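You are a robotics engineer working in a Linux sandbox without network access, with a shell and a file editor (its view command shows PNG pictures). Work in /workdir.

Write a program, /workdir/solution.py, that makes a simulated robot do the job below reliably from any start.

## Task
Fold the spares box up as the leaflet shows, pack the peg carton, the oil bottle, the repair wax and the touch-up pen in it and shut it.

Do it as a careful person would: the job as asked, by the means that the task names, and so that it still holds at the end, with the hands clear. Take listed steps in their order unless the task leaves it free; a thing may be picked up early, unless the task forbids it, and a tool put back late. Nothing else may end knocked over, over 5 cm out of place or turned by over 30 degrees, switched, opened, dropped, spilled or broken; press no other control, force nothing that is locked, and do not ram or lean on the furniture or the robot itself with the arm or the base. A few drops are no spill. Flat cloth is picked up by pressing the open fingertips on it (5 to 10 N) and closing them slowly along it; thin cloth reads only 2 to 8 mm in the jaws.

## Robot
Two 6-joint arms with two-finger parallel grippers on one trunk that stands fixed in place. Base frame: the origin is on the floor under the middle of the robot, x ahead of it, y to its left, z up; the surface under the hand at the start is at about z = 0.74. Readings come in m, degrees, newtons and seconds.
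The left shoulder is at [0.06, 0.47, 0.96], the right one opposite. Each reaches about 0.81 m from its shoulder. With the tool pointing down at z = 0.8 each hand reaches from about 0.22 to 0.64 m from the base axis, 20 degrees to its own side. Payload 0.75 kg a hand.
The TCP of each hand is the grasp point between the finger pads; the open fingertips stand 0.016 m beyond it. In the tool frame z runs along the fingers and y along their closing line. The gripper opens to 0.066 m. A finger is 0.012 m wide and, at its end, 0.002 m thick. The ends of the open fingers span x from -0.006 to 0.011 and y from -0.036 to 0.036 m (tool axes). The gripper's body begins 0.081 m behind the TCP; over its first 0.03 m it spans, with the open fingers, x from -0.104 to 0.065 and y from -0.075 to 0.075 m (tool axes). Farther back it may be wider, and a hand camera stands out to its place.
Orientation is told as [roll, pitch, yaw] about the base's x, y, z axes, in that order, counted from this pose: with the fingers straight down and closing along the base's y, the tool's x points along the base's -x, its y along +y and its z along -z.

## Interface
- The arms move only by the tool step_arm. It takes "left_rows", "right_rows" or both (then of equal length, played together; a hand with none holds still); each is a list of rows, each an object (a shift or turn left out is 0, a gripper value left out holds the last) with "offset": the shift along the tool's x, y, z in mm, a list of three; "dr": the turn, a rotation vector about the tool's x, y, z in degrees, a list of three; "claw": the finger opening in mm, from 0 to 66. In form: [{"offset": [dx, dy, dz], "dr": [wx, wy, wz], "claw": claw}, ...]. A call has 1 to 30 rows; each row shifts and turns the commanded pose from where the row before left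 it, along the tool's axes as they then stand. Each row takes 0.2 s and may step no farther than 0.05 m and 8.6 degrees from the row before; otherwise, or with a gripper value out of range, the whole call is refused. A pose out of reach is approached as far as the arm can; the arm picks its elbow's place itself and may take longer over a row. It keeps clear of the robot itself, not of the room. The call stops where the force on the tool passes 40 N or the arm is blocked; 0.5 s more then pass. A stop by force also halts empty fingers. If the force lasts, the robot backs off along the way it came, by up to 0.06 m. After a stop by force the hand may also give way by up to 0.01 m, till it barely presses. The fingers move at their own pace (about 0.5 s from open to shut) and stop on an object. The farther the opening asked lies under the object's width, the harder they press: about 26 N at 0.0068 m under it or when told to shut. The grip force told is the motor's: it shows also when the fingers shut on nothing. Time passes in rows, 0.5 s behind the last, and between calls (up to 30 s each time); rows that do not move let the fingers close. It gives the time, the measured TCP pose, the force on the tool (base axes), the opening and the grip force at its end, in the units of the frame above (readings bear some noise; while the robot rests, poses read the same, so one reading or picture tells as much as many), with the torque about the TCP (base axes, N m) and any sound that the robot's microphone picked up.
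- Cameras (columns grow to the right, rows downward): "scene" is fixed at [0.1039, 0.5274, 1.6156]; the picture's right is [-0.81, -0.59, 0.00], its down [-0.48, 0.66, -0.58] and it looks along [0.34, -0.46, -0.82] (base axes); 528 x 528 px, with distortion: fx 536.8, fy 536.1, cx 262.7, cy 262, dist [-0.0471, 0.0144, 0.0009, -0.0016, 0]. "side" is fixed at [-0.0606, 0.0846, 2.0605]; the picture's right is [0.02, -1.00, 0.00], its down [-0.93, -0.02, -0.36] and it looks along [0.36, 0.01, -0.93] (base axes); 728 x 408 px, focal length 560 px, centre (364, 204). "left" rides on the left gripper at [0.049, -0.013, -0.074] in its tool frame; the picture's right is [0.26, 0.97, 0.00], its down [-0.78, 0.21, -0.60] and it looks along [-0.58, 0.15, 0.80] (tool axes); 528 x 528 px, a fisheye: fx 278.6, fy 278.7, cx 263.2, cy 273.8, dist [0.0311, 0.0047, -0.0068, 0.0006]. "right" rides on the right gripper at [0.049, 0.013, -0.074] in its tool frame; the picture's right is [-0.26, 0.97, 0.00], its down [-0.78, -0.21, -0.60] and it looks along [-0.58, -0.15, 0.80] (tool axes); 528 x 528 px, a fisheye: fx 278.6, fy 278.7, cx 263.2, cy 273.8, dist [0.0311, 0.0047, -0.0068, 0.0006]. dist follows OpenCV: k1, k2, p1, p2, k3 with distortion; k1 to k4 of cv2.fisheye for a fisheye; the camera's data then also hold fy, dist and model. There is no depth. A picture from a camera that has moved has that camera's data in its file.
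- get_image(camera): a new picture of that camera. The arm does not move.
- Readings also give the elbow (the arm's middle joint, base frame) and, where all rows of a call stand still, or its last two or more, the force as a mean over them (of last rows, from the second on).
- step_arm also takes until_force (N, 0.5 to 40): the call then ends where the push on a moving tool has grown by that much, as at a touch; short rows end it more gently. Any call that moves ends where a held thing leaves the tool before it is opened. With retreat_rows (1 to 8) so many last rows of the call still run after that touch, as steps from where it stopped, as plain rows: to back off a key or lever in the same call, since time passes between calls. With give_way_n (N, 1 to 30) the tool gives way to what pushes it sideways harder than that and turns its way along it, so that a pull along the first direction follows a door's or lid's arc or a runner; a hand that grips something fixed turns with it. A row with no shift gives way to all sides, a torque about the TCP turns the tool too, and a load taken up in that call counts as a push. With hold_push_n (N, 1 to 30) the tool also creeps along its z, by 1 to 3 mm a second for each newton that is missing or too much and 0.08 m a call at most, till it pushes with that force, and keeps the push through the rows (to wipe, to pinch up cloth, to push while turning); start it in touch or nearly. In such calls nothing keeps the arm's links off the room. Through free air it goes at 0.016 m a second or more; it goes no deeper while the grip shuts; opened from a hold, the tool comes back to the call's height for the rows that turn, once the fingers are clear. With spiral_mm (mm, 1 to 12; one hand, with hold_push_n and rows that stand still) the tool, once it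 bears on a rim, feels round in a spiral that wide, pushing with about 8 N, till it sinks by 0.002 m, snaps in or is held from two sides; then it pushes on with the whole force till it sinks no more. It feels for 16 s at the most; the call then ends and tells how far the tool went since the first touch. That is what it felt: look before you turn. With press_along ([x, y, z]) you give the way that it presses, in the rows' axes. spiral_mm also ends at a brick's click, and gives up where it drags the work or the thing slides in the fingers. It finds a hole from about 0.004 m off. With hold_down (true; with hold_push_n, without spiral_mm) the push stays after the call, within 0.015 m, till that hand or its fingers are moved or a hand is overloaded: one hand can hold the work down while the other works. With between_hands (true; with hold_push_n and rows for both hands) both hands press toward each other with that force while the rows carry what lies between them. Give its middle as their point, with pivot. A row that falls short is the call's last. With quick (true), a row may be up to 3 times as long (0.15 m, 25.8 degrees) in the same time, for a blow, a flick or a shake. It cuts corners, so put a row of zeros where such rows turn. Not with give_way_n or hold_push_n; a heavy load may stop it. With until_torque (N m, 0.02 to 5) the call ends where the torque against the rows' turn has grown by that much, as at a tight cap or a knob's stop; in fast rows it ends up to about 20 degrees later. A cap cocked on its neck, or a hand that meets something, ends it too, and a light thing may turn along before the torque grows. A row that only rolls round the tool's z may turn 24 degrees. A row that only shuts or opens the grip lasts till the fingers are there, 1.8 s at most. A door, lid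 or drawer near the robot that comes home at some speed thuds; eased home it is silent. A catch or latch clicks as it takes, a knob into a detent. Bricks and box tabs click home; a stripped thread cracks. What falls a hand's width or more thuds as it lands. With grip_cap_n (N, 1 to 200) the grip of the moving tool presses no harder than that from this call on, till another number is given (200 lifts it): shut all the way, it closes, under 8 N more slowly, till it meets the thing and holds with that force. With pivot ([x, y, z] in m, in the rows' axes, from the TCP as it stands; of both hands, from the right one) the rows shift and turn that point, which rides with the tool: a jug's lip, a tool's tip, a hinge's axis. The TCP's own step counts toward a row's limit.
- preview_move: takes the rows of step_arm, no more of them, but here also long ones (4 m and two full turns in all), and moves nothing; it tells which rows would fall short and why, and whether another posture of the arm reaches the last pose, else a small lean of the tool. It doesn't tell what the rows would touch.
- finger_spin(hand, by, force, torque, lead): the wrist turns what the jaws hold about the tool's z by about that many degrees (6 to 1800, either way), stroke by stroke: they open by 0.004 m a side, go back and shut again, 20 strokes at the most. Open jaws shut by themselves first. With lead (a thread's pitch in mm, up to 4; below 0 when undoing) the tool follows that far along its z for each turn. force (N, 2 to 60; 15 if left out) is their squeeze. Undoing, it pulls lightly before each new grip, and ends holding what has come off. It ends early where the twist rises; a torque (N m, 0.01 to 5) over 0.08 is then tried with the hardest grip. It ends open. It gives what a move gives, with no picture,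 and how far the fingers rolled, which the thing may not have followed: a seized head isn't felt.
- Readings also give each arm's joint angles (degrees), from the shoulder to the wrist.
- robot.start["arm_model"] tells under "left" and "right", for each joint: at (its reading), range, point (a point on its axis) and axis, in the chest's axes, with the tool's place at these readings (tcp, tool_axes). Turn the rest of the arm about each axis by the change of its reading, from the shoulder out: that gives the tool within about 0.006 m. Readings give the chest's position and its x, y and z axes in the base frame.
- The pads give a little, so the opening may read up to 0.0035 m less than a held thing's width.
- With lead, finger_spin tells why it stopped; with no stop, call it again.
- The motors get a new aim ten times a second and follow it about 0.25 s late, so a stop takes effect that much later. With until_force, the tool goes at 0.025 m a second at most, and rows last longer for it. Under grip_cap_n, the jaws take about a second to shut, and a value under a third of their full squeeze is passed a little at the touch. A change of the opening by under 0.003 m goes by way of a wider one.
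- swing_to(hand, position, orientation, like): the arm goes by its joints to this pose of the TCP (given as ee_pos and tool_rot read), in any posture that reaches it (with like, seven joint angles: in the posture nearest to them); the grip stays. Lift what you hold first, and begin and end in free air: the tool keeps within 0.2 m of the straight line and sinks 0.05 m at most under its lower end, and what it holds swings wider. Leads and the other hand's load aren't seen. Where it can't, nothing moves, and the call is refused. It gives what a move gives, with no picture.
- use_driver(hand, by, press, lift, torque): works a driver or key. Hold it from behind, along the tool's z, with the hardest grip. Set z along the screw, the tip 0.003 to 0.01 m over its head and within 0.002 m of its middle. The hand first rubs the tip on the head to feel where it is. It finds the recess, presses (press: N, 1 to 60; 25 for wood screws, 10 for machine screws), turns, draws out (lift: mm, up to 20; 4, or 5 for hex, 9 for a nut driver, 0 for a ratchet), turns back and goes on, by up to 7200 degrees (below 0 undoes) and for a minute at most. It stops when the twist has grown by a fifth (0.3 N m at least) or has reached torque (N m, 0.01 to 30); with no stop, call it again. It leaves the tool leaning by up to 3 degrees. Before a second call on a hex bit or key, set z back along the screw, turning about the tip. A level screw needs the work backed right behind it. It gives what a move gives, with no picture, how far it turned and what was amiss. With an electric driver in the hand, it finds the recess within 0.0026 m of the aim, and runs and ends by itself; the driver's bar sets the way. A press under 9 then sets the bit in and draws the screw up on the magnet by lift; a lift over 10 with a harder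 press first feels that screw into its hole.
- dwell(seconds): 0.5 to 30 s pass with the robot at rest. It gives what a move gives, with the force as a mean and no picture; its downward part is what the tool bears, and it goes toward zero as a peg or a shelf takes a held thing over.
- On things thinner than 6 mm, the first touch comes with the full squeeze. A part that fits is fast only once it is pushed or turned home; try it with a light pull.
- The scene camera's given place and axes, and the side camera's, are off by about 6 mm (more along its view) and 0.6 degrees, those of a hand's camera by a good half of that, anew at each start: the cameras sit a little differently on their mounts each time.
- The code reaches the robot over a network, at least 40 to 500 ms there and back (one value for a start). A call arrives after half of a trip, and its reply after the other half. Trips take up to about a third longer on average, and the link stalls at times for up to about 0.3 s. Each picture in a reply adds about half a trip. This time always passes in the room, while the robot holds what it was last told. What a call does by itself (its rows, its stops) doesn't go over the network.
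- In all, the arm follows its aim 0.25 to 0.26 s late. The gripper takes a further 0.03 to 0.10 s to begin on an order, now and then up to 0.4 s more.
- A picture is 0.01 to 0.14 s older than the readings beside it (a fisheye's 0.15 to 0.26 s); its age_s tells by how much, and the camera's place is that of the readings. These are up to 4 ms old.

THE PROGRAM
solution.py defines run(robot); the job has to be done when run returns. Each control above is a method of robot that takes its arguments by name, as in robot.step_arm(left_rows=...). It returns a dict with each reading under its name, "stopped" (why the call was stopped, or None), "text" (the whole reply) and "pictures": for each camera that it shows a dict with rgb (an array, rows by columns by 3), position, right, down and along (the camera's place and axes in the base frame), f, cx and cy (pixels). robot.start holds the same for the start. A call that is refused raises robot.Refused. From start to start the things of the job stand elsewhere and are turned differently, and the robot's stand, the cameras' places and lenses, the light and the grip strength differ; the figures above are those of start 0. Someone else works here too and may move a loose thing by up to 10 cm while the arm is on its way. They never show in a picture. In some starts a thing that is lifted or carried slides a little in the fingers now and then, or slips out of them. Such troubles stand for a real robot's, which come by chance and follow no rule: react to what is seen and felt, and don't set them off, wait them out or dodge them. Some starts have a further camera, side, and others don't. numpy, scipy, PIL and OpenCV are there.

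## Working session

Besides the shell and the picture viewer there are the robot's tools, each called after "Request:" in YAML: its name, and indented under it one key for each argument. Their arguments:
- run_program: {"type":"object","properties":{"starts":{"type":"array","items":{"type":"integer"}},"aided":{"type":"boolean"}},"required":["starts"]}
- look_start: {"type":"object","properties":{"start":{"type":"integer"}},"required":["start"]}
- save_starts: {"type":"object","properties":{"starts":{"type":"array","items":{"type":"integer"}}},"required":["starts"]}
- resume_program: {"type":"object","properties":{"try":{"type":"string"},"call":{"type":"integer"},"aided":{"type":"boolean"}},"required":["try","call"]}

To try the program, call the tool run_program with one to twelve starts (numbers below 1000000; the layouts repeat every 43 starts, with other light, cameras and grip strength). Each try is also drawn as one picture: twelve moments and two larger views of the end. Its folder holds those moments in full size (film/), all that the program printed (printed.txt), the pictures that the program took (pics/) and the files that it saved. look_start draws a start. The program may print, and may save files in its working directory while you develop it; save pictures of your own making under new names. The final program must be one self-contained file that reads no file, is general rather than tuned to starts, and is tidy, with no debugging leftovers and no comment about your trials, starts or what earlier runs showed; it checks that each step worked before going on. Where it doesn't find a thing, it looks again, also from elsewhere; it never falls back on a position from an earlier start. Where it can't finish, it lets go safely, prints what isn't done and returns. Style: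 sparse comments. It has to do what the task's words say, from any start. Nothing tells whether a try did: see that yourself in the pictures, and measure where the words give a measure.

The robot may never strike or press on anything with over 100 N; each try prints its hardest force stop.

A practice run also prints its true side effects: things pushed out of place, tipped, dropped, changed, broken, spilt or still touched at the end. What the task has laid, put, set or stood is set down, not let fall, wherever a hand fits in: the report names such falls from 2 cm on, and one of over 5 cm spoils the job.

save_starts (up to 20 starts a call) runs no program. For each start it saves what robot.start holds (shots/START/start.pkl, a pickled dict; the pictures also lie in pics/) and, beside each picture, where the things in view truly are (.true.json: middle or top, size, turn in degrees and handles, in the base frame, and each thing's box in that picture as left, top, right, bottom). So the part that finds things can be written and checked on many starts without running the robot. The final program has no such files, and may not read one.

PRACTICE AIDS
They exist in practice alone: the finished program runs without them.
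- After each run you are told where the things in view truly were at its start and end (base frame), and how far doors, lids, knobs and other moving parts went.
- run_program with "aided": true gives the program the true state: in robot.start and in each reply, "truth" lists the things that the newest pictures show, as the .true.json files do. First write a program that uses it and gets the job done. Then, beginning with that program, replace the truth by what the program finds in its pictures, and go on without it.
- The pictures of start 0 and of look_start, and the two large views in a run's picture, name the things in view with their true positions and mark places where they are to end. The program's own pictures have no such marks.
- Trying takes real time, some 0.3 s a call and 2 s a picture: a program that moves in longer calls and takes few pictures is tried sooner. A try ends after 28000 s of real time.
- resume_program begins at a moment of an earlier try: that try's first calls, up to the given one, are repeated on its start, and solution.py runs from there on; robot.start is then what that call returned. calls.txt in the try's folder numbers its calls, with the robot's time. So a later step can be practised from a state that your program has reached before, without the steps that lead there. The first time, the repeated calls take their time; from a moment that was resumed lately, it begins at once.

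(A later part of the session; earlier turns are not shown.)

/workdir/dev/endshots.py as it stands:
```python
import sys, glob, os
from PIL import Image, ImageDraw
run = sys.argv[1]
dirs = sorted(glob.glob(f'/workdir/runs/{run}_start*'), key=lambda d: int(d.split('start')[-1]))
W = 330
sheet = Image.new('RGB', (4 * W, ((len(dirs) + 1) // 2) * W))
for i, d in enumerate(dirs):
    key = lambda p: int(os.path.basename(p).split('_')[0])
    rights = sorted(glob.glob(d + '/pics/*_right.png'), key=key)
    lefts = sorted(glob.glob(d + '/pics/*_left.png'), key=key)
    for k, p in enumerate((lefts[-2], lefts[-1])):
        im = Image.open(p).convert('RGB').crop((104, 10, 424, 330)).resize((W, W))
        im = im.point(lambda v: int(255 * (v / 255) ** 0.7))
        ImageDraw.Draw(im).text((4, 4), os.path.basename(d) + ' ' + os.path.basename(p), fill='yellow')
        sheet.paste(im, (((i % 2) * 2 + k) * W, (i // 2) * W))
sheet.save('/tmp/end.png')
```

Request:
run_program:
  starts: [107,108,109,110,111,112,113,114]

```text
start 107: the program ran to its end; ended at 1314 s after 697 calls; force stops 0; side effects: none; picture: runs/078_start107/film.png
truly, at the start (base frame, m): spares box middle [0.323, -0.015, 0.741], turned 174.0 degrees; peg carton middle [0.355, 0.244, 0.753], turned 155.0 degrees; spares box inside top [0.323, -0.017, 0.743], turned 174.0 degrees; oil bottle middle [0.48, 0.26, 0.753], turned 35.0 degrees; repair wax middle [0.257, 0.227, 0.751], turned -67.0 degrees; touch-up pen middle [0.54, 0.341, 0.748], turned -177.0 degrees; screw-in leg middle [0.35, 0.375, 0.789], turned -90.0 degrees; spares box right side middle [0.208, -0.002, 0.741], turned to 0.0 degrees (shut 90.0, open 0.0); screw-in leg middle [0.26, 0.375, 0.789],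 turned -90.0 degrees; spares box back wall middle [0.312, -0.115, 0.741], turned to -0.0 degrees (shut 90.0, open 0.0); screw-in leg middle [0.35, 0.462, 0.789], turned -90.0 degrees; spares box front wall middle [0.334, 0.085, 0.741], turned to -0.0 degrees (shut 90.0, open 0.0); spares box right back ear middle [0.197, -0.102, 0.741], turned to 0.0 degrees (shut 90.0, open 0.0); spares box right front ear middle [0.219, 0.099, 0.741], turned to -0.0 degrees (shut 90.0, open 0.0); spares box wall top middle [0.337, 0.112, 0.741], turned to -0.0 degrees (shut 90.0, open 0.0); screw-in leg middle [0.26, 0.462, 0.789], turned -90.0 degrees
truly, at the end (base frame, m): spares box middle [0.396, -0.085, 0.741], turned -165.0 degrees; peg carton middle [0.401, -0.064, 0.756], turned -75.0 degrees; spares box inside top [0.397, -0.087, 0.743], turned -165.0 degrees; oil bottle middle [0.349, -0.099, 0.756], turned -74.0 degrees; repair wax middle [0.412, -0.132, 0.754], turned 79.0 degrees; touch-up pen middle [0.45, -0.075, 0.751], turned 103.0 degrees; spares box wall top middle [0.377, -0.014, 0.79], turned to 82.7 degrees (shut 90.0, open 0.0); spares box back wall middle [0.416, -0.16, 0.766], turned to 87.9 degrees (shut 90.0, open 0.0); spares box front wall middle [0.376, -0.011, 0.766], turned to 89.5 degrees (shut 90.0, open 0.0); spares box inner wall middle [0.378, -0.018, 0.767], turned to 96.4 degrees (shut 90.0, open 0.0); spares box right back ear middle [0.352, -0.171, 0.766], turned to 92.7 degrees (shut 90.0, open 0.0); spares box left back ear middle [0.477, -0.138, 0.765], turned to 93.2 degrees (shut 90.0, open 0.0); spares box lid middle [0.398, -0.092, 0.787], turned to 94.5 degrees (shut 90.0, open 0.0); spares box right lid wing middle [0.314,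 -0.111, 0.768], turned to 94.0 degrees (shut 90.0, open 0.0); spares box right side middle [0.308, -0.109, 0.766], turned to 89.8 degrees (shut 90.0, open 0.0); spares box left lid wing middle [0.48, -0.067, 0.768], turned to 94.3 degrees (shut 90.0, open 0.0)
truly, parts that move: spares box right side turns from 90 (shut) to 0 (open) degrees: 0 at the start, 0 to 140.7 on the way, 89.8 at the end; spares box back wall turns from 90 (shut) to 0 (open) degrees: -0 at the start, -1.2 to 90.8 on the way, 87.9 at the end; spares box front wall turns from 90 (shut) to 0 (open) degrees: -0 at the start, -0.1 to 90.5 on the way, 89.5 at the end; spares box right back ear turns from 90 (shut) to 0 (open) degrees: 0 at the start, -13 to 172 on the way, 92.7 at the end; spares box right front ear turns from 90 (shut) to 0 (open) degrees: -0 at the start, -13 to 155.7 on the way, 89.6 at the end; spares box wall top turns from 90 (shut) to 0 (open) degrees: -0 at the start, -0.2 to 97.1 on the way, 82.7 at the end; spares box lid turns from 90 (shut) to 0 (open) degrees: 0 at the start, -3.7 to 94.8 on the way, 94.5 at the end; spares box lid flap turns from 90 (shut) to 0 (open) degrees: 0 at the start, -10.1 to 138.7 on the way, 85.3 at the end
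fold_ear: the hands have no room side by side
The box is folded, packed and shut.

start 108: the program ran to its end; ended at 1449 s after 706 calls; force stops 0; side effects: none; picture: runs/078_start108/film.png
truly, at the start (base frame, m): spares box middle [0.393, -0.108, 0.741], turned 142.0 degrees; peg carton middle [0.397, 0.193, 0.753], turned -176.0 degrees; spares box inside top [0.392, -0.11, 0.743], turned 142.0 degrees; oil bottle middle [0.36, 0.128, 0.753], turned -12.0 degrees; repair wax middle [0.25, 0.137, 0.751], turned 178.0 degrees; touch-up pen middle [0.513, 0.187, 0.748], turned 116.0 degrees; spares box back wall middle [0.331, -0.188, 0.741], turned to -0.0 degrees (shut 90.0, open 0.0); spares box left side middle [0.484, -0.179, 0.741], turned to 0.0 degrees (shut 90.0, open 0.0); spares box left back ear middle [0.423, -0.258, 0.741], turned to 0.0 degrees (shut 90.0, open 0.0); spares box front wall middle [0.454, -0.028, 0.741], turned to -0.0 degrees (shut 90.0, open 0.0); spares box right side middle [0.301, -0.038, 0.741], turned to 0.0 degrees (shut 90.0, open 0.0); spares box right back ear middle [0.24, -0.117, 0.741], turned to 0.0 degrees (shut 90.0, open 0.0); spares box wall top middle [0.471, -0.007, 0.741], turned to -0.0 degrees (shut 90.0, open 0.0); spares box left front ear middle [0.547, -0.097, 0.741], turned to -0.0 degrees (shut 90.0, open 0.0); spares box lid middle [0.273, -0.264, 0.741], turned to 0.0 degrees (shut 90.0, open 0.0); spares box inner wall middle [0.487, 0.015, 0.741], turned to 0.0 degrees (shut 90.0, open 0.0)
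truly, at the end (base frame, m): spares box middle [0.391, -0.082, 0.741], turned -165.0 degrees; peg carton middle [0.396, -0.06, 0.756], turned -74.0 degrees; spares box inside top [0.392, -0.083, 0.743], turned -165.0 degrees; oil bottle middle [0.343, -0.093, 0.756], turned -72.0 degrees; repair wax middle [0.411, -0.127, 0.754], turned -27.0 degrees; touch-up pen middle [0.446, -0.067, 0.751], turned 107.0 degrees; spares box wall top middle [0.372, -0.011, 0.79], turned to 82.3 degrees (shut 90.0, open 0.0); spares box front wall middle [0.371, -0.008, 0.766], turned to 89.5 degrees (shut 90.0, open 0.0); spares box back wall middle [0.412, -0.157, 0.766], turned to 87.7 degrees (shut 90.0, open 0.0); spares box inner wall middle [0.373, -0.015, 0.767], turned to 96.7 degrees (shut 90.0, open 0.0); spares box right back ear middle [0.348, -0.169, 0.766], turned to 91.5 degrees (shut 90.0, open 0.0); spares box left back ear middle [0.473, -0.134, 0.766], turned to 91.5 degrees (shut 90.0, open 0.0); spares box lid middle [0.393, -0.088, 0.787], turned to 94.2 degrees (shut 90.0, open 0.0); screw-in leg middle [0.35, 0.275, 0.789], turned -90.0 degrees; spares box right lid wing middle [0.31, -0.109, 0.769], turned to 94.0 degrees (shut 90.0, open 0.0); spares box leaflet middle [0.659, -0.245, 0.873], turned -94.0 degrees
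truly, parts that move: spares box back wall turns from 90 (shut) to 0 (open) degrees: -0 at the start, -1.2 to 91.2 on the way, 87.7 at the end; spares box left side turns from 90 (shut) to 0 (open) degrees: 0 at the start, 0 to 141.3 on the way, 89.7 at the end; spares box left back ear turns from 90 (shut) to 0 (open) degrees: 0 at the start, -14.1 to 169.1 on the way, 91.5 at the end; spares box front wall turns from 90 (shut) to 0 (open) degrees: -0 at the start, -0.1 to 90.5 on the way, 89.5 at the end; spares box right side turns from 90 (shut) to 0 (open) degrees: 0 at the start, 0 to 141.1 on the way, 89.7 at the end; spares box right back ear turns from 90 (shut) to 0 (open) degrees: 0 at the start, -13.8 to 172 on the way, 91.5 at the end; spares box wall top turns from 90 (shut) to 0 (open) degrees: -0 at the start, -0.2 to 96.5 on the way, 82.3 at the end; spares box left front ear turns from 90 (shut) to 0 (open) degrees: -0 at the start, -14.1 to 138.9 on the way, 89.6 at the end
The box is folded, packed and shut.

start 109: the program ran to its end; ended at 1452 s after 746 calls; force stops 0; side effects: none; picture: runs/078_start109/film.png
truly, at the start (base frame, m): spares box middle [0.409, -0.067, 0.741], turned 148.0 degrees; peg carton middle [0.558, 0.132, 0.753], turned -63.0 degrees; spares box inside top [0.409, -0.069, 0.743], turned 148.0 degrees; oil bottle middle [0.44, 0.205, 0.753], turned -156.0 degrees; repair wax middle [0.267, 0.226, 0.751], turned 8.0 degrees; touch-up pen middle [0.46, 0.287, 0.748], turned -174.0 degrees; screw-in leg middle [0.35, 0.325, 0.789], turned -90.0 degrees; screw-in leg middle [0.26, 0.325, 0.789], turned -90.0 degrees; screw-in leg middle [0.35, 0.412, 0.789], turned -90.0 degrees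; screw-in leg middle [0.26, 0.412, 0.789], turned -90.0 degrees; orange locking pin middle [0.44, 0.365, 0.759], turned -90.0 degrees; orange locking pin middle [0.44, 0.415, 0.759], turned -90.0 degrees; orange locking pin middle [0.49, 0.365, 0.759], turned -90.0 degrees; orange locking pin middle [0.49, 0.415, 0.759], turned -90.0 degrees; spares box right front ear middle [0.366, 0.081, 0.741], turned to -0.0 degrees (shut 90.0, open 0.0); spares box right side middle [0.311, -0.006, 0.741], turned to 0.0 degrees (shut 90.0, open 0.0)
truly, at the end (base frame, m): spares box middle [0.395, -0.07, 0.741], turned -165.0 degrees; peg carton middle [0.4, -0.049, 0.756], turned -75.0 degrees; spares box inside top [0.396, -0.072, 0.743], turned -165.0 degrees; oil bottle middle [0.349, -0.079, 0.756], turned -73.0 degrees; repair wax middle [0.413, -0.111, 0.754], turned 173.0 degrees; touch-up pen middle [0.448, -0.053, 0.751], turned -73.0 degrees; spares box wall top middle [0.376, 0.001, 0.79], turned to 85.4 degrees (shut 90.0, open 0.0); spares box front wall middle [0.375, 0.004, 0.766], turned to 89.4 degrees (shut 90.0, open 0.0); spares box inner wall middle [0.377, -0.003, 0.766], turned to 93.7 degrees (shut 90.0, open 0.0); spares box back wall middle [0.415, -0.145, 0.766], turned to 87.7 degrees (shut 90.0, open 0.0); spares box lid flap middle [0.378, -0.007, 0.764], turned to 85.1 degrees (shut 90.0, open 0.0); spares box right back ear middle [0.351, -0.157, 0.766], turned to 91.5 degrees (shut 90.0, open 0.0); spares box left back ear middle [0.476, -0.124, 0.765], turned to 91.0 degrees (shut 90.0, open 0.0); spares box lid middle [0.397, -0.077, 0.787], turned to 94.6 degrees (shut 90.0, open 0.0); spares box right lid wing middle [0.313, -0.097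, 0.768], turned to 93.2 degrees (shut 90.0, open 0.0); spares box right side middle [0.307, -0.094, 0.766], turned to 89.8 degrees (shut 90.0, open 0.0)
truly, parts that move: spares box right front ear turns from 90 (shut) to 0 (open) degrees: -0 at the start, -11.8 to 154.2 on the way, 89.6 at the end; spares box right side turns from 90 (shut) to 0 (open) degrees: 0 at the start, 0 to 140.1 on the way, 89.8 at the end; spares box lid turns from 90 (shut) to 0 (open) degrees: 0 at the start, -8.3 to 94.9 on the way, 94.6 at the end; spares box left lid wing turns from 90 (shut) to 0 (open) degrees: 0 at the start, 0 to 159.1 on the way, 91.9 at the end; spares box lid flap turns from 90 (shut) to 0 (open) degrees: 0 at the start, -10 to 138.9 on the way, 85.1 at the end; spares box back wall turns from 90 (shut) to 0 (open) degrees: -0 at the start, -1.2 to 90.7 on the way, 87.7 at the end; spares box front wall turns from 90 (shut) to 0 (open) degrees: -0 at the start, -0.1 to 90.5 on the way, 89.4 at the end; spares box right back ear turns from 90 (shut) to 0 (open) degrees: 0 at the start, -11.7 to 172 on the way, 91.5 at the end
fold_ear: the hands have no room side by side
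The box is folded, packed and shut.

start 110: the program ran to its end; ended at 1609 s after 770 calls; force stops 1, the hardest at 40 N; side effects: none; picture: runs/078_start110/film.png
truly, at the start (base frame, m): spares box middle [0.407, -0.047, 0.741], turned 159.0 degrees; peg carton middle [0.355, 0.231, 0.753], turned 108.0 degrees; spares box inside top [0.407, -0.049, 0.743], turned 159.0 degrees; oil bottle middle [0.501, 0.171, 0.753], turned -178.0 degrees; repair wax middle [0.244, 0.143, 0.751], turned -164.0 degrees; touch-up pen middle [0.456, 0.279, 0.748], turned 175.0 degrees; screw-in leg middle [0.35, 0.325, 0.789], turned -90.0 degrees; screw-in leg middle [0.26, 0.325, 0.789], turned -90.0 degrees; spares box back wall middle [0.372, -0.142, 0.741], turned to -0.0 degrees (shut 90.0, open 0.0); spares box right side middle [0.299, -0.006, 0.741], turned to 0.0 degrees (shut 90.0, open 0.0); spares box right back ear middle [0.264, -0.1, 0.741], turned to 0.0 degrees (shut 90.0, open 0.0); screw-in leg middle [0.35, 0.412, 0.789], turned -90.0 degrees; screw-in leg middle [0.26, 0.412, 0.789], turned -90.0 degrees; orange locking pin middle [0.44, 0.365, 0.759], turned -90.0 degrees; spares box front wall middle [0.443, 0.047, 0.741], turned to -0.0 degrees (shut 90.0, open 0.0); spares box right front ear middle [0.335, 0.089, 0.741], turned to -0.0 degrees (shut 90.0, open 0.0)
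truly, at the end (base frame, m): spares box middle [0.39, -0.066, 0.741], turned -165.0 degrees; peg carton middle [0.394, -0.047, 0.756], turned -74.0 degrees; spares box inside top [0.391, -0.068, 0.743], turned -165.0 degrees; oil bottle middle [0.343, -0.075, 0.756], turned -71.0 degrees; repair wax middle [0.411, -0.111, 0.754], turned -99.0 degrees; touch-up pen middle [0.443, -0.051, 0.751], turned -73.0 degrees; spares box wall top middle [0.371, 0.005, 0.79], turned to 81.3 degrees (shut 90.0, open 0.0); spares box front wall middle [0.37, 0.008, 0.766], turned to 89.5 degrees (shut 90.0, open 0.0); spares box inner wall middle [0.372, 0.001, 0.767], turned to 97.7 degrees (shut 90.0, open 0.0); spares box back wall middle [0.41, -0.141, 0.766], turned to 87.9 degrees (shut 90.0, open 0.0); spares box right back ear middle [0.346, -0.152, 0.766], turned to 93.0 degrees (shut 90.0, open 0.0); spares box left back ear middle [0.471, -0.119, 0.765], turned to 93.6 degrees (shut 90.0, open 0.0); spares box lid middle [0.392, -0.073, 0.787], turned to 94.0 degrees (shut 90.0, open 0.0); spares box right lid wing middle [0.309, -0.093, 0.769], turned to 94.8 degrees (shut 90.0, open 0.0); spares box right side middle [0.302, -0.09, 0.766], turned to 89.8 degrees (shut 90.0, open 0.0); spares box left lid wing middle [0.474, -0.048, 0.769], turned to 93.8 degrees (shut 90.0, open 0.0)
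truly, parts that move: spares box back wall turns from 90 (shut) to 0 (open) degrees: -0 at the start, -1.3 to 90.8 on the way, 87.9 at the end; spares box right side turns from 90 (shut) to 0 (open) degrees: 0 at the start, 0 to 142.3 on the way, 89.8 at the end; spares box right back ear turns from 90 (shut) to 0 (open) degrees: 0 at the start, -17.5 to 172 on the way, 93 at the end; spares box front wall turns from 90 (shut) to 0 (open) degrees: -0 at the start, -0.1 to 90.5 on the way, 89.5 at the end; spares box right front ear turns from 90 (shut) to 0 (open) degrees: -0 at the start, -17.5 to 154.5 on the way, 89.6 at the end; spares box lid turns from 90 (shut) to 0 (open) degrees: 0 at the start, -4.8 to 94.7 on the way, 94 at the end; spares box lid flap turns from 90 (shut) to 0 (open) degrees: 0 at the start, -13.5 to 138.9 on the way, 85.8 at the end; spares box right lid wing turns from 90 (shut) to 0 (open) degrees: 0 at the start, 0 to 164 on the way, 94.8 at the end
fold_ear: the hands have no room side by side
roll_front: stopped in row 2 (right hand): the force on the tool passed its limit at 40 N (the readings are from after the stop); the commanded pose is now the measured one
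The box is folded, packed and shut.

start 111: the program ran to its end; ended at 1437 s after 730 calls; force stops 1, the hardest at 40 N; side effects: none; picture: runs/078_start111/film.png
truly, at the start (base frame, m): spares box middle [0.385, -0.168, 0.741], turned 176.0 degrees; peg carton middle [0.339, 0.087, 0.753], turned -90.0 degrees; spares box inside top [0.385, -0.17, 0.743], turned 176.0 degrees; oil bottle middle [0.439, 0.17, 0.753], turned -65.0 degrees; repair wax middle [0.25, 0.028, 0.751], turned -69.0 degrees; touch-up pen middle [0.567, 0.115, 0.748], turned 78.0 degrees; spares box right side middle [0.27, -0.16, 0.741], turned to 0.0 degrees (shut 90.0, open 0.0); spares box front wall middle [0.392, -0.067, 0.741], turned to -0.0 degrees (shut 90.0, open 0.0); spares box right front ear middle [0.277, -0.058, 0.741], turned to -0.0 degrees (shut 90.0, open 0.0); screw-in leg middle [0.26, 0.225, 0.789], turned -90.0 degrees; spares box wall top middle [0.393, -0.04, 0.741], turned to -0.0 degrees (shut 90.0, open 0.0); screw-in leg middle [0.35, 0.225, 0.789], turned -90.0 degrees; spares box inner wall middle [0.395, -0.013, 0.741], turned to 0.0 degrees (shut 90.0, open 0.0); spares box back wall middle [0.378, -0.269, 0.741], turned to -0.0 degrees (shut 90.0, open 0.0); spares box right back ear middle [0.263, -0.26, 0.741], turned to 0.0 degrees (shut 90.0, open 0.0); spares box left side middle [0.5, -0.176, 0.741], turned to 0.0 degrees (shut 90.0, open 0.0)
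truly, at the end (base frame, m): spares box middle [0.401, -0.089, 0.741], turned -163.0 degrees; peg carton middle [0.399, -0.074, 0.756], turned 106.0 degrees; spares box inside top [0.401, -0.091, 0.743], turned -163.0 degrees; oil bottle middle [0.355, -0.107, 0.756], turned 108.0 degrees; repair wax middle [0.417, -0.131, 0.754], turned 0.0 degrees; touch-up pen middle [0.453, -0.072, 0.751], turned 101.0 degrees; spares box wall top middle [0.38, -0.019, 0.79], turned to 81.9 degrees (shut 90.0, open 0.0); spares box front wall middle [0.379, -0.016, 0.766], turned to 89.5 degrees (shut 90.0, open 0.0); spares box back wall middle [0.423, -0.163, 0.766], turned to 88.2 degrees (shut 90.0, open 0.0); spares box inner wall middle [0.381, -0.023, 0.767], turned to 97.1 degrees (shut 90.0, open 0.0); spares box lid flap middle [0.382, -0.027, 0.768], turned to 87.4 degrees (shut 90.0, open 0.0); spares box right back ear middle [0.359, -0.175, 0.766], turned to 96.2 degrees (shut 90.0, open 0.0); screw-in leg middle [0.35, 0.225, 0.789], turned -90.0 degrees; spares box left back ear middle [0.483, -0.138, 0.766], turned to 96.1 degrees (shut 90.0, open 0.0); spares box lid middle [0.403, -0.096, 0.789], turned to 92.5 degrees (shut 90.0, open 0.0); screw-in leg middle [0.26, 0.225, 0.789], turned -90.0 degrees
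truly, parts that move: spares box right side turns from 90 (shut) to 0 (open) degrees: 0 at the start, 0 to 142 on the way, 89.8 at the end; spares box front wall turns from 90 (shut) to 0 (open) degrees: -0 at the start, -0.1 to 90.5 on the way, 89.5 at the end; spares box right front ear turns from 90 (shut) to 0 (open) degrees: -0 at the start, -16.5 to 156 on the way, 89.6 at the end; spares box wall top turns from 90 (shut) to 0 (open) degrees: -0 at the start, -0.2 to 97.9 on the way, 81.9 at the end; spares box inner wall turns from 90 (shut) to 0 (open) degrees: 0 at the start, 0 to 107 on the way, 97.1 at the end; spares box back wall turns from 90 (shut) to 0 (open) degrees: -0 at the start, -1.2 to 90.8 on the way, 88.2 at the end; spares box right back ear turns from 90 (shut) to 0 (open) degrees: 0 at the start, -16.4 to 172 on the way, 96.2 at the end; spares box left side turns from 90 (shut) to 0 (open) degrees: 0 at the start, 0 to 140.3 on the way, 89.8 at the end
bend: stopped in row 10 (left hand): the force on the tool passed its limit at 40 N (the readings are from after the stop); the commanded pose is now the measured one
The box is folded, packed and shut.

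start 112: the program ran to its end; ended at 1313 s after 732 calls; force stops 0; side effects: none; picture: runs/078_start112/film.png
truly, at the start (base frame, m): spares box middle [0.416, -0.194, 0.741], turned 169.0 degrees; peg carton middle [0.333, 0.088, 0.753], turned -100.0 degrees; spares box inside top [0.415, -0.196, 0.743], turned 169.0 degrees; oil bottle middle [0.416, 0.084, 0.753], turned -116.0 degrees; repair wax middle [0.248, -0.021, 0.751], turned -61.0 degrees; touch-up pen middle [0.532, 0.021, 0.748], turned -167.0 degrees; screw-in leg middle [0.26, 0.175, 0.789], turned -90.0 degrees; screw-in leg middle [0.35, 0.175, 0.789], turned -90.0 degrees; screw-in leg middle [0.26, 0.262, 0.789], turned -90.0 degrees; spares box right back ear middle [0.283, -0.27, 0.741], turned to 0.0 degrees (shut 90.0, open 0.0); screw-in leg middle [0.35, 0.262, 0.789], turned -90.0 degrees; spares box right side middle [0.302, -0.172, 0.741], turned to 0.0 degrees (shut 90.0, open 0.0); spares box back wall middle [0.396, -0.293, 0.741], turned to -0.0 degrees (shut 90.0, open 0.0); spares box right front ear middle [0.322, -0.071, 0.741], turned to -0.0 degrees (shut 90.0, open 0.0); spares box right lid wing middle [0.274, -0.369, 0.741], turned to 0.0 degrees (shut 90.0, open 0.0); spares box lid middle [0.378, -0.386, 0.741], turned to 0.0 degrees (shut 90.0, open 0.0)
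truly, at the end (base frame, m): spares box middle [0.386, -0.079, 0.741], turned -163.0 degrees; peg carton middle [0.387, -0.059, 0.756], turned 108.0 degrees; spares box inside top [0.387, -0.08, 0.743], turned -163.0 degrees; oil bottle middle [0.337, -0.093, 0.756], turned -68.0 degrees; repair wax middle [0.405, -0.122, 0.754], turned 127.0 degrees; touch-up pen middle [0.437, -0.062, 0.751], turned 108.0 degrees; screw-in leg middle [0.35, 0.175, 0.789], turned -90.0 degrees; spares box wall top middle [0.365, -0.008, 0.79], turned to 83.1 degrees (shut 90.0, open 0.0); screw-in leg middle [0.26, 0.175, 0.789], turned -91.0 degrees; spares box front wall middle [0.364, -0.005, 0.766], turned to 89.4 degrees (shut 90.0, open 0.0); spares box back wall middle [0.409, -0.153, 0.766], turned to 87.8 degrees (shut 90.0, open 0.0); spares box inner wall middle [0.366, -0.012, 0.767], turned to 96.0 degrees (shut 90.0, open 0.0); spares box lid flap middle [0.368, -0.016, 0.765], turned to 85.5 degrees (shut 90.0, open 0.0); spares box left back ear middle [0.469, -0.129, 0.766], turned to 91.8 degrees (shut 90.0, open 0.0); spares box lid middle [0.388, -0.085, 0.787], turned to 94.3 degrees (shut 90.0, open 0.0); screw-in leg middle [0.35, 0.262, 0.789], turned -90.0 degrees
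truly, parts that move: spares box right back ear turns from 90 (shut) to 0 (open) degrees: 0 at the start, -16.9 to 172 on the way, 91.7 at the end; spares box right side turns from 90 (shut) to 0 (open) degrees: 0 at the start, 0 to 142.1 on the way, 89.7 at the end; spares box back wall turns from 90 (shut) to 0 (open) degrees: -0 at the start, -1.3 to 90.8 on the way, 87.8 at the end; spares box right front ear turns from 90 (shut) to 0 (open) degrees: -0 at the start, -16.9 to 154.1 on the way, 89.6 at the end; spares box right lid wing turns from 90 (shut) to 0 (open) degrees: 0 at the start, 0 to 160.6 on the way, 92.6 at the end; spares box lid turns from 90 (shut) to 0 (open) degrees: 0 at the start, -5.3 to 94.3 on the way, 94.3 at the end; spares box front wall turns from 90 (shut) to 0 (open) degrees: -0 at the start, -0.1 to 90.5 on the way, 89.4 at the end; spares box left back ear turns from 90 (shut) to 0 (open) degrees: 0 at the start, -13.8 to 171.5 on the way, 91.8 at the end
raise_front: the hands have no room side by side
crease_rim: the hands have no room side by side
The box is folded, packed and shut.

start 113: the program ran to its end; ended at 1662 s after 810 calls; force stops 1, the hardest at 40 N; side effects: none; picture: runs/078_start113/film.png
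truly, at the start (base frame, m): spares box middle [0.388, -0.199, 0.741], turned 171.0 degrees; peg carton middle [0.308, 0.069, 0.753], turned -68.0 degrees; spares box inside top [0.388, -0.201, 0.743], turned 171.0 degrees; oil bottle middle [0.535, 0.119, 0.753], turned -135.0 degrees; repair wax middle [0.227, -0.003, 0.751], turned 84.0 degrees; touch-up pen middle [0.532, 0.002, 0.748], turned 106.0 degrees; screw-in leg middle [0.35, 0.175, 0.789], turned -90.0 degrees; screw-in leg middle [0.26, 0.175, 0.789], turned -90.0 degrees; spares box back wall middle [0.373, -0.299, 0.741], turned to -0.0 degrees (shut 90.0, open 0.0); spares box left back ear middle [0.487, -0.316, 0.741], turned to 0.0 degrees (shut 90.0, open 0.0); screw-in leg middle [0.35, 0.262, 0.789], turned -90.0 degrees; spares box lid middle [0.358, -0.393, 0.741], turned to 0.0 degrees (shut 90.0, open 0.0); spares box left side middle [0.502, -0.217, 0.741], turned to 0.0 degrees (shut 90.0, open 0.0); spares box left lid wing middle [0.462, -0.412, 0.741], turned to 0.0 degrees (shut 90.0, open 0.0); spares box inner wall middle [0.412, -0.046, 0.741], turned to 0.0 degrees (shut 90.0, open 0.0); orange locking pin middle [0.44, 0.215, 0.759], turned -90.0 degrees
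truly, at the end (base frame, m): spares box middle [0.366, -0.049, 0.741], turned -165.0 degrees; peg carton middle [0.369, -0.033, 0.756], turned 105.0 degrees; spares box inside top [0.366, -0.051, 0.743], turned -165.0 degrees; oil bottle middle [0.316, -0.056, 0.756], turned -75.0 degrees; repair wax middle [0.379, -0.093, 0.754], turned -108.0 degrees; touch-up pen middle [0.418, -0.038, 0.751], turned 105.0 degrees; screw-in leg middle [0.35, 0.175, 0.789], turned -90.0 degrees; screw-in leg middle [0.26, 0.175, 0.789], turned -90.0 degrees; spares box wall top middle [0.347, 0.022, 0.79], turned to 83.3 degrees (shut 90.0, open 0.0); spares box front wall middle [0.346, 0.025, 0.766], turned to 89.4 degrees (shut 90.0, open 0.0); spares box back wall middle [0.386, -0.124, 0.766], turned to 87.8 degrees (shut 90.0, open 0.0); spares box inner wall middle [0.348, 0.018, 0.767], turned to 95.7 degrees (shut 90.0, open 0.0); spares box lid flap middle [0.349, 0.014, 0.767], turned to 86.4 degrees (shut 90.0, open 0.0); spares box right back ear middle [0.322, -0.135, 0.766], turned to 92.3 degrees (shut 90.0, open 0.0); screw-in leg middle [0.35, 0.262, 0.789], turned -90.0 degrees; screw-in leg middle [0.26, 0.262, 0.789], turned -90.0 degrees
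truly, parts that move: spares box back wall turns from 90 (shut) to 0 (open) degrees: -0 at the start, -1.2 to 91.3 on the way, 87.8 at the end; spares box left back ear turns from 90 (shut) to 0 (open) degrees: 0 at the start, -17.5 to 170.8 on the way, 93.5 at the end; spares box lid turns from 90 (shut) to 0 (open) degrees: 0 at the start, -5.2 to 94.7 on the way, 93.4 at the end; spares box left side turns from 90 (shut) to 0 (open) degrees: 0 at the start, 0 to 142.4 on the way, 91.5 at the end; spares box left lid wing turns from 90 (shut) to 0 (open) degrees: 0 at the start, 0 to 160.9 on the way, 93.2 at the end; spares box inner wall turns from 90 (shut) to 0 (open) degrees: 0 at the start, 0 to 107.3 on the way, 95.7 at the end; spares box right back ear turns from 90 (shut) to 0 (open) degrees: 0 at the start, -19.3 to 172 on the way, 92.3 at the end; spares box right side turns from 90 (shut) to 0 (open) degrees: 0 at the start, 0 to 143 on the way, 89.8 at the end
set_aside: stopped in row 8 (left hand): the force on the tool passed its limit at 40 N (the readings are from after the stop); the commanded pose is now the measured one
raise_front: the hands have no room side by side
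pack: the left hand has no way to carry the peg carton
pack: the left hand has no way to carry the peg carton
The box is folded, packed and shut.

start 114: the program ran to its end; ended at 1463 s after 729 calls; force stops 0; side effects: none; picture: runs/078_start114/film.png
truly, at the start (base frame, m): spares box middle [0.406, -0.244, 0.741], turned -175.0 degrees; peg carton middle [0.446, 0.053, 0.753], turned 151.0 degrees; spares box inside top [0.406, -0.246, 0.743], turned -175.0 degrees; oil bottle middle [0.565, 0.027, 0.753], turned -27.0 degrees; repair wax middle [0.295, 0.04, 0.751], turned -80.0 degrees; touch-up pen middle [0.325, 0.108, 0.748], turned 3.0 degrees; screw-in leg middle [0.31, 0.175, 0.789], turned -90.0 degrees; screw-in leg middle [0.4, 0.175, 0.789], turned -90.0 degrees; spares box back wall middle [0.414, -0.345, 0.741], turned to -0.0 degrees (shut 90.0, open 0.0); spares box left back ear middle [0.529, -0.335, 0.741], turned to 0.0 degrees (shut 90.0, open 0.0); spares box left side middle [0.521, -0.235, 0.741], turned to 0.0 degrees (shut 90.0, open 0.0); spares box lid middle [0.421, -0.44, 0.741], turned to 0.0 degrees (shut 90.0, open 0.0); spares box left lid wing middle [0.527, -0.435, 0.741], turned to 0.0 degrees (shut 90.0, open 0.0); screw-in leg middle [0.31, 0.262, 0.789], turned -90.0 degrees; screw-in leg middle [0.4, 0.262, 0.789], turned -90.0 degrees; spares box right back ear middle [0.299, -0.353, 0.741], turned to 0.0 degrees (shut 90.0, open 0.0)
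truly, at the end (base frame, m): spares box middle [0.393, -0.088, 0.741], turned -163.0 degrees; peg carton middle [0.397, -0.068, 0.756], turned -75.0 degrees; spares box inside top [0.394, -0.09, 0.743], turned -163.0 degrees; oil bottle middle [0.346, -0.103, 0.756], turned -72.0 degrees; repair wax middle [0.414, -0.129, 0.754], turned 141.0 degrees; touch-up pen middle [0.446, -0.075, 0.751], turned -72.0 degrees; spares box wall top middle [0.372, -0.018, 0.79], turned to 80.3 degrees (shut 90.0, open 0.0); screw-in leg middle [0.31, 0.175, 0.789], turned -90.0 degrees; screw-in leg middle [0.4, 0.175, 0.789], turned -90.0 degrees; spares box back wall middle [0.417, -0.162, 0.766], turned to 87.5 degrees (shut 90.0, open 0.0); spares box front wall middle [0.371, -0.015, 0.766], turned to 89.5 degrees (shut 90.0, open 0.0); spares box lid flap middle [0.374, -0.026, 0.77], turned to 87.2 degrees (shut 90.0, open 0.0); spares box inner wall middle [0.373, -0.021, 0.767], turned to 98.7 degrees (shut 90.0, open 0.0); spares box right back ear middle [0.353, -0.177, 0.766], turned to 90.8 degrees (shut 90.0, open 0.0); spares box left back ear middle [0.476, -0.138, 0.765], turned to 91.1 degrees (shut 90.0, open 0.0); spares box lid middle [0.396, -0.095, 0.789], turned to 92.5 degrees (shut 90.0, open 0.0)
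truly, parts that move: spares box back wall turns from 90 (shut) to 0 (open) degrees: -0 at the start, -1.2 to 91.4 on the way, 87.5 at the end; spares box left back ear turns from 90 (shut) to 0 (open) degrees: 0 at the start, -18.5 to 168.6 on the way, 91.1 at the end; spares box left side turns from 90 (shut) to 0 (open) degrees: 0 at the start, 0 to 142.8 on the way, 90.8 at the end; spares box lid turns from 90 (shut) to 0 (open) degrees: 0 at the start, -2.8 to 93.8 on the way, 92.5 at the end; spares box left lid wing turns from 90 (shut) to 0 (open) degrees: 0 at the start, 0 to 156.9 on the way, 90.9 at the end; spares box right back ear turns from 90 (shut) to 0 (open) degrees: 0 at the start, -17.9 to 172 on the way, 90.8 at the end; spares box right side turns from 90 (shut) to 0 (open) degrees: 0 at the start, 0 to 142.4 on the way, 89.6 at the end; spares box right front ear turns from 90 (shut) to 0 (open) degrees: -0 at the start, -17.9 to 153.5 on the way, 89.6 at the end
raise_front: the hands have no room side by side
The box is folded, packed and shut.
```

```bash
cd /workdir && python3 dev/endshots.py 078
```

```text
(no output)
```

View /tmp/end.png

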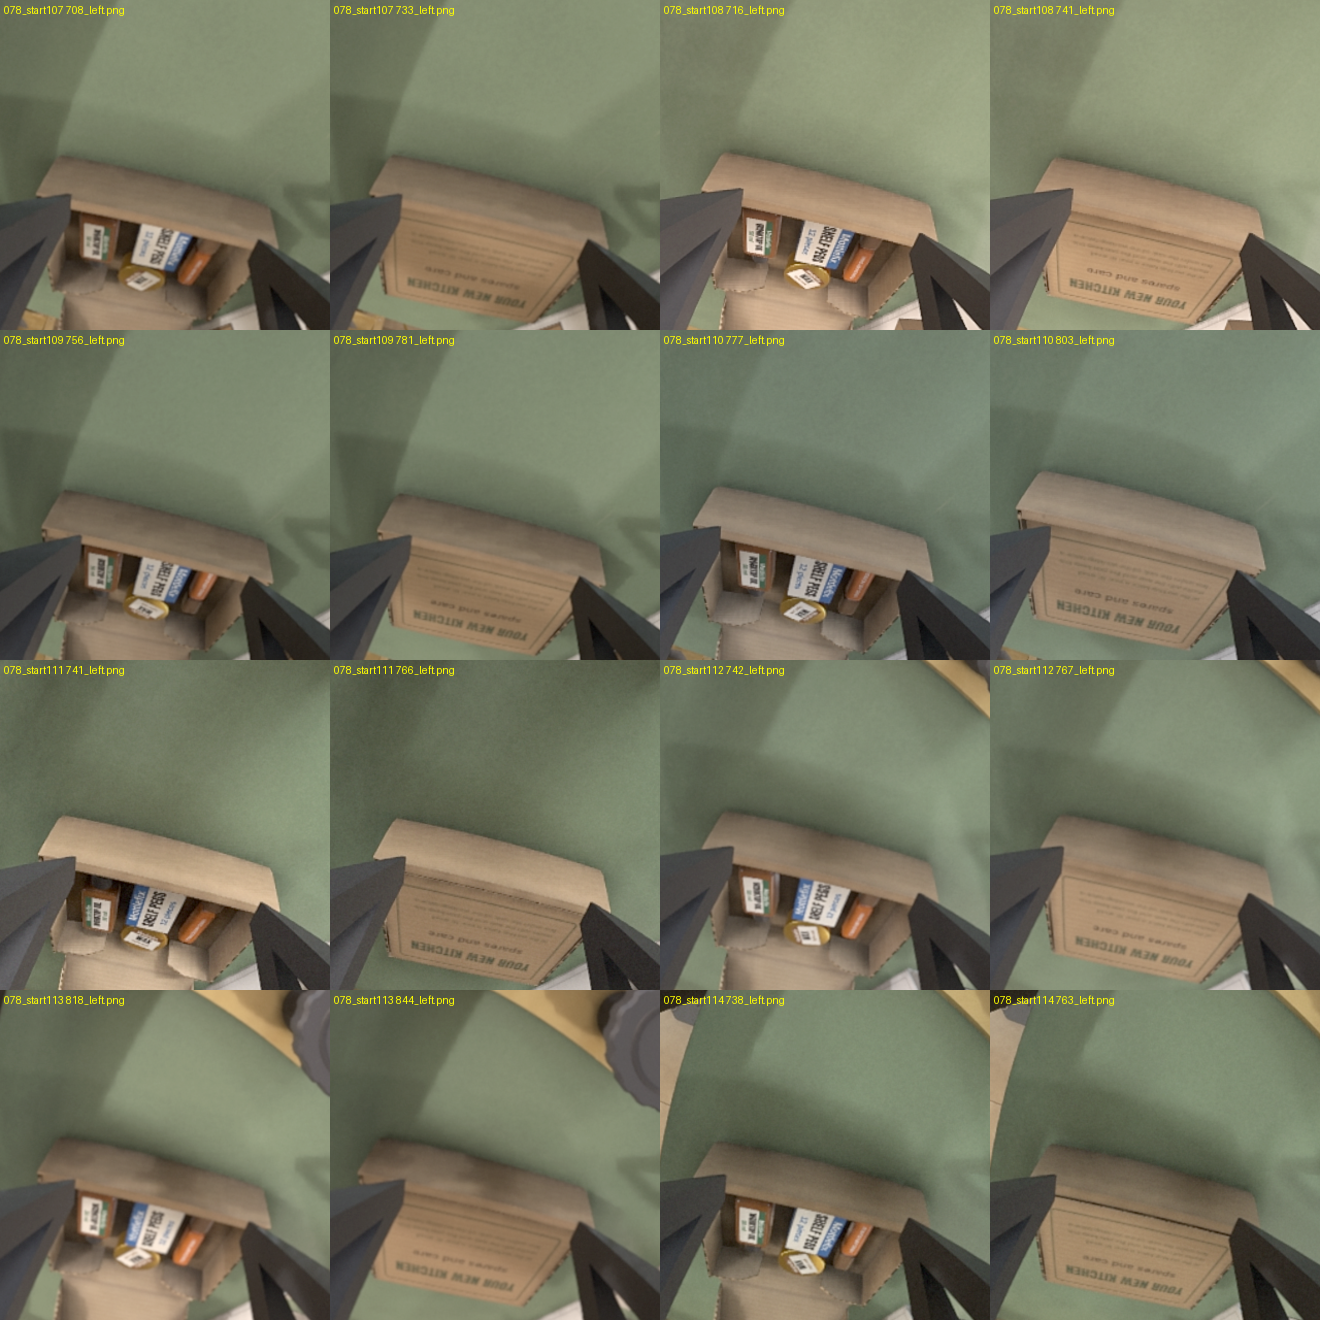

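```bash
cd /workdir && cmp solution.py dev/final_078.py && echo same && wc -l solution.py && python3 dev/lint.py
```

```text
same
1853 solution.py
once ['run']
attrs never read set()
correct {'self'}
touch {'self'}
grasp {'self'}
1854 lines; >120: 0 max 120
3 blanks []
no gap [194]
```

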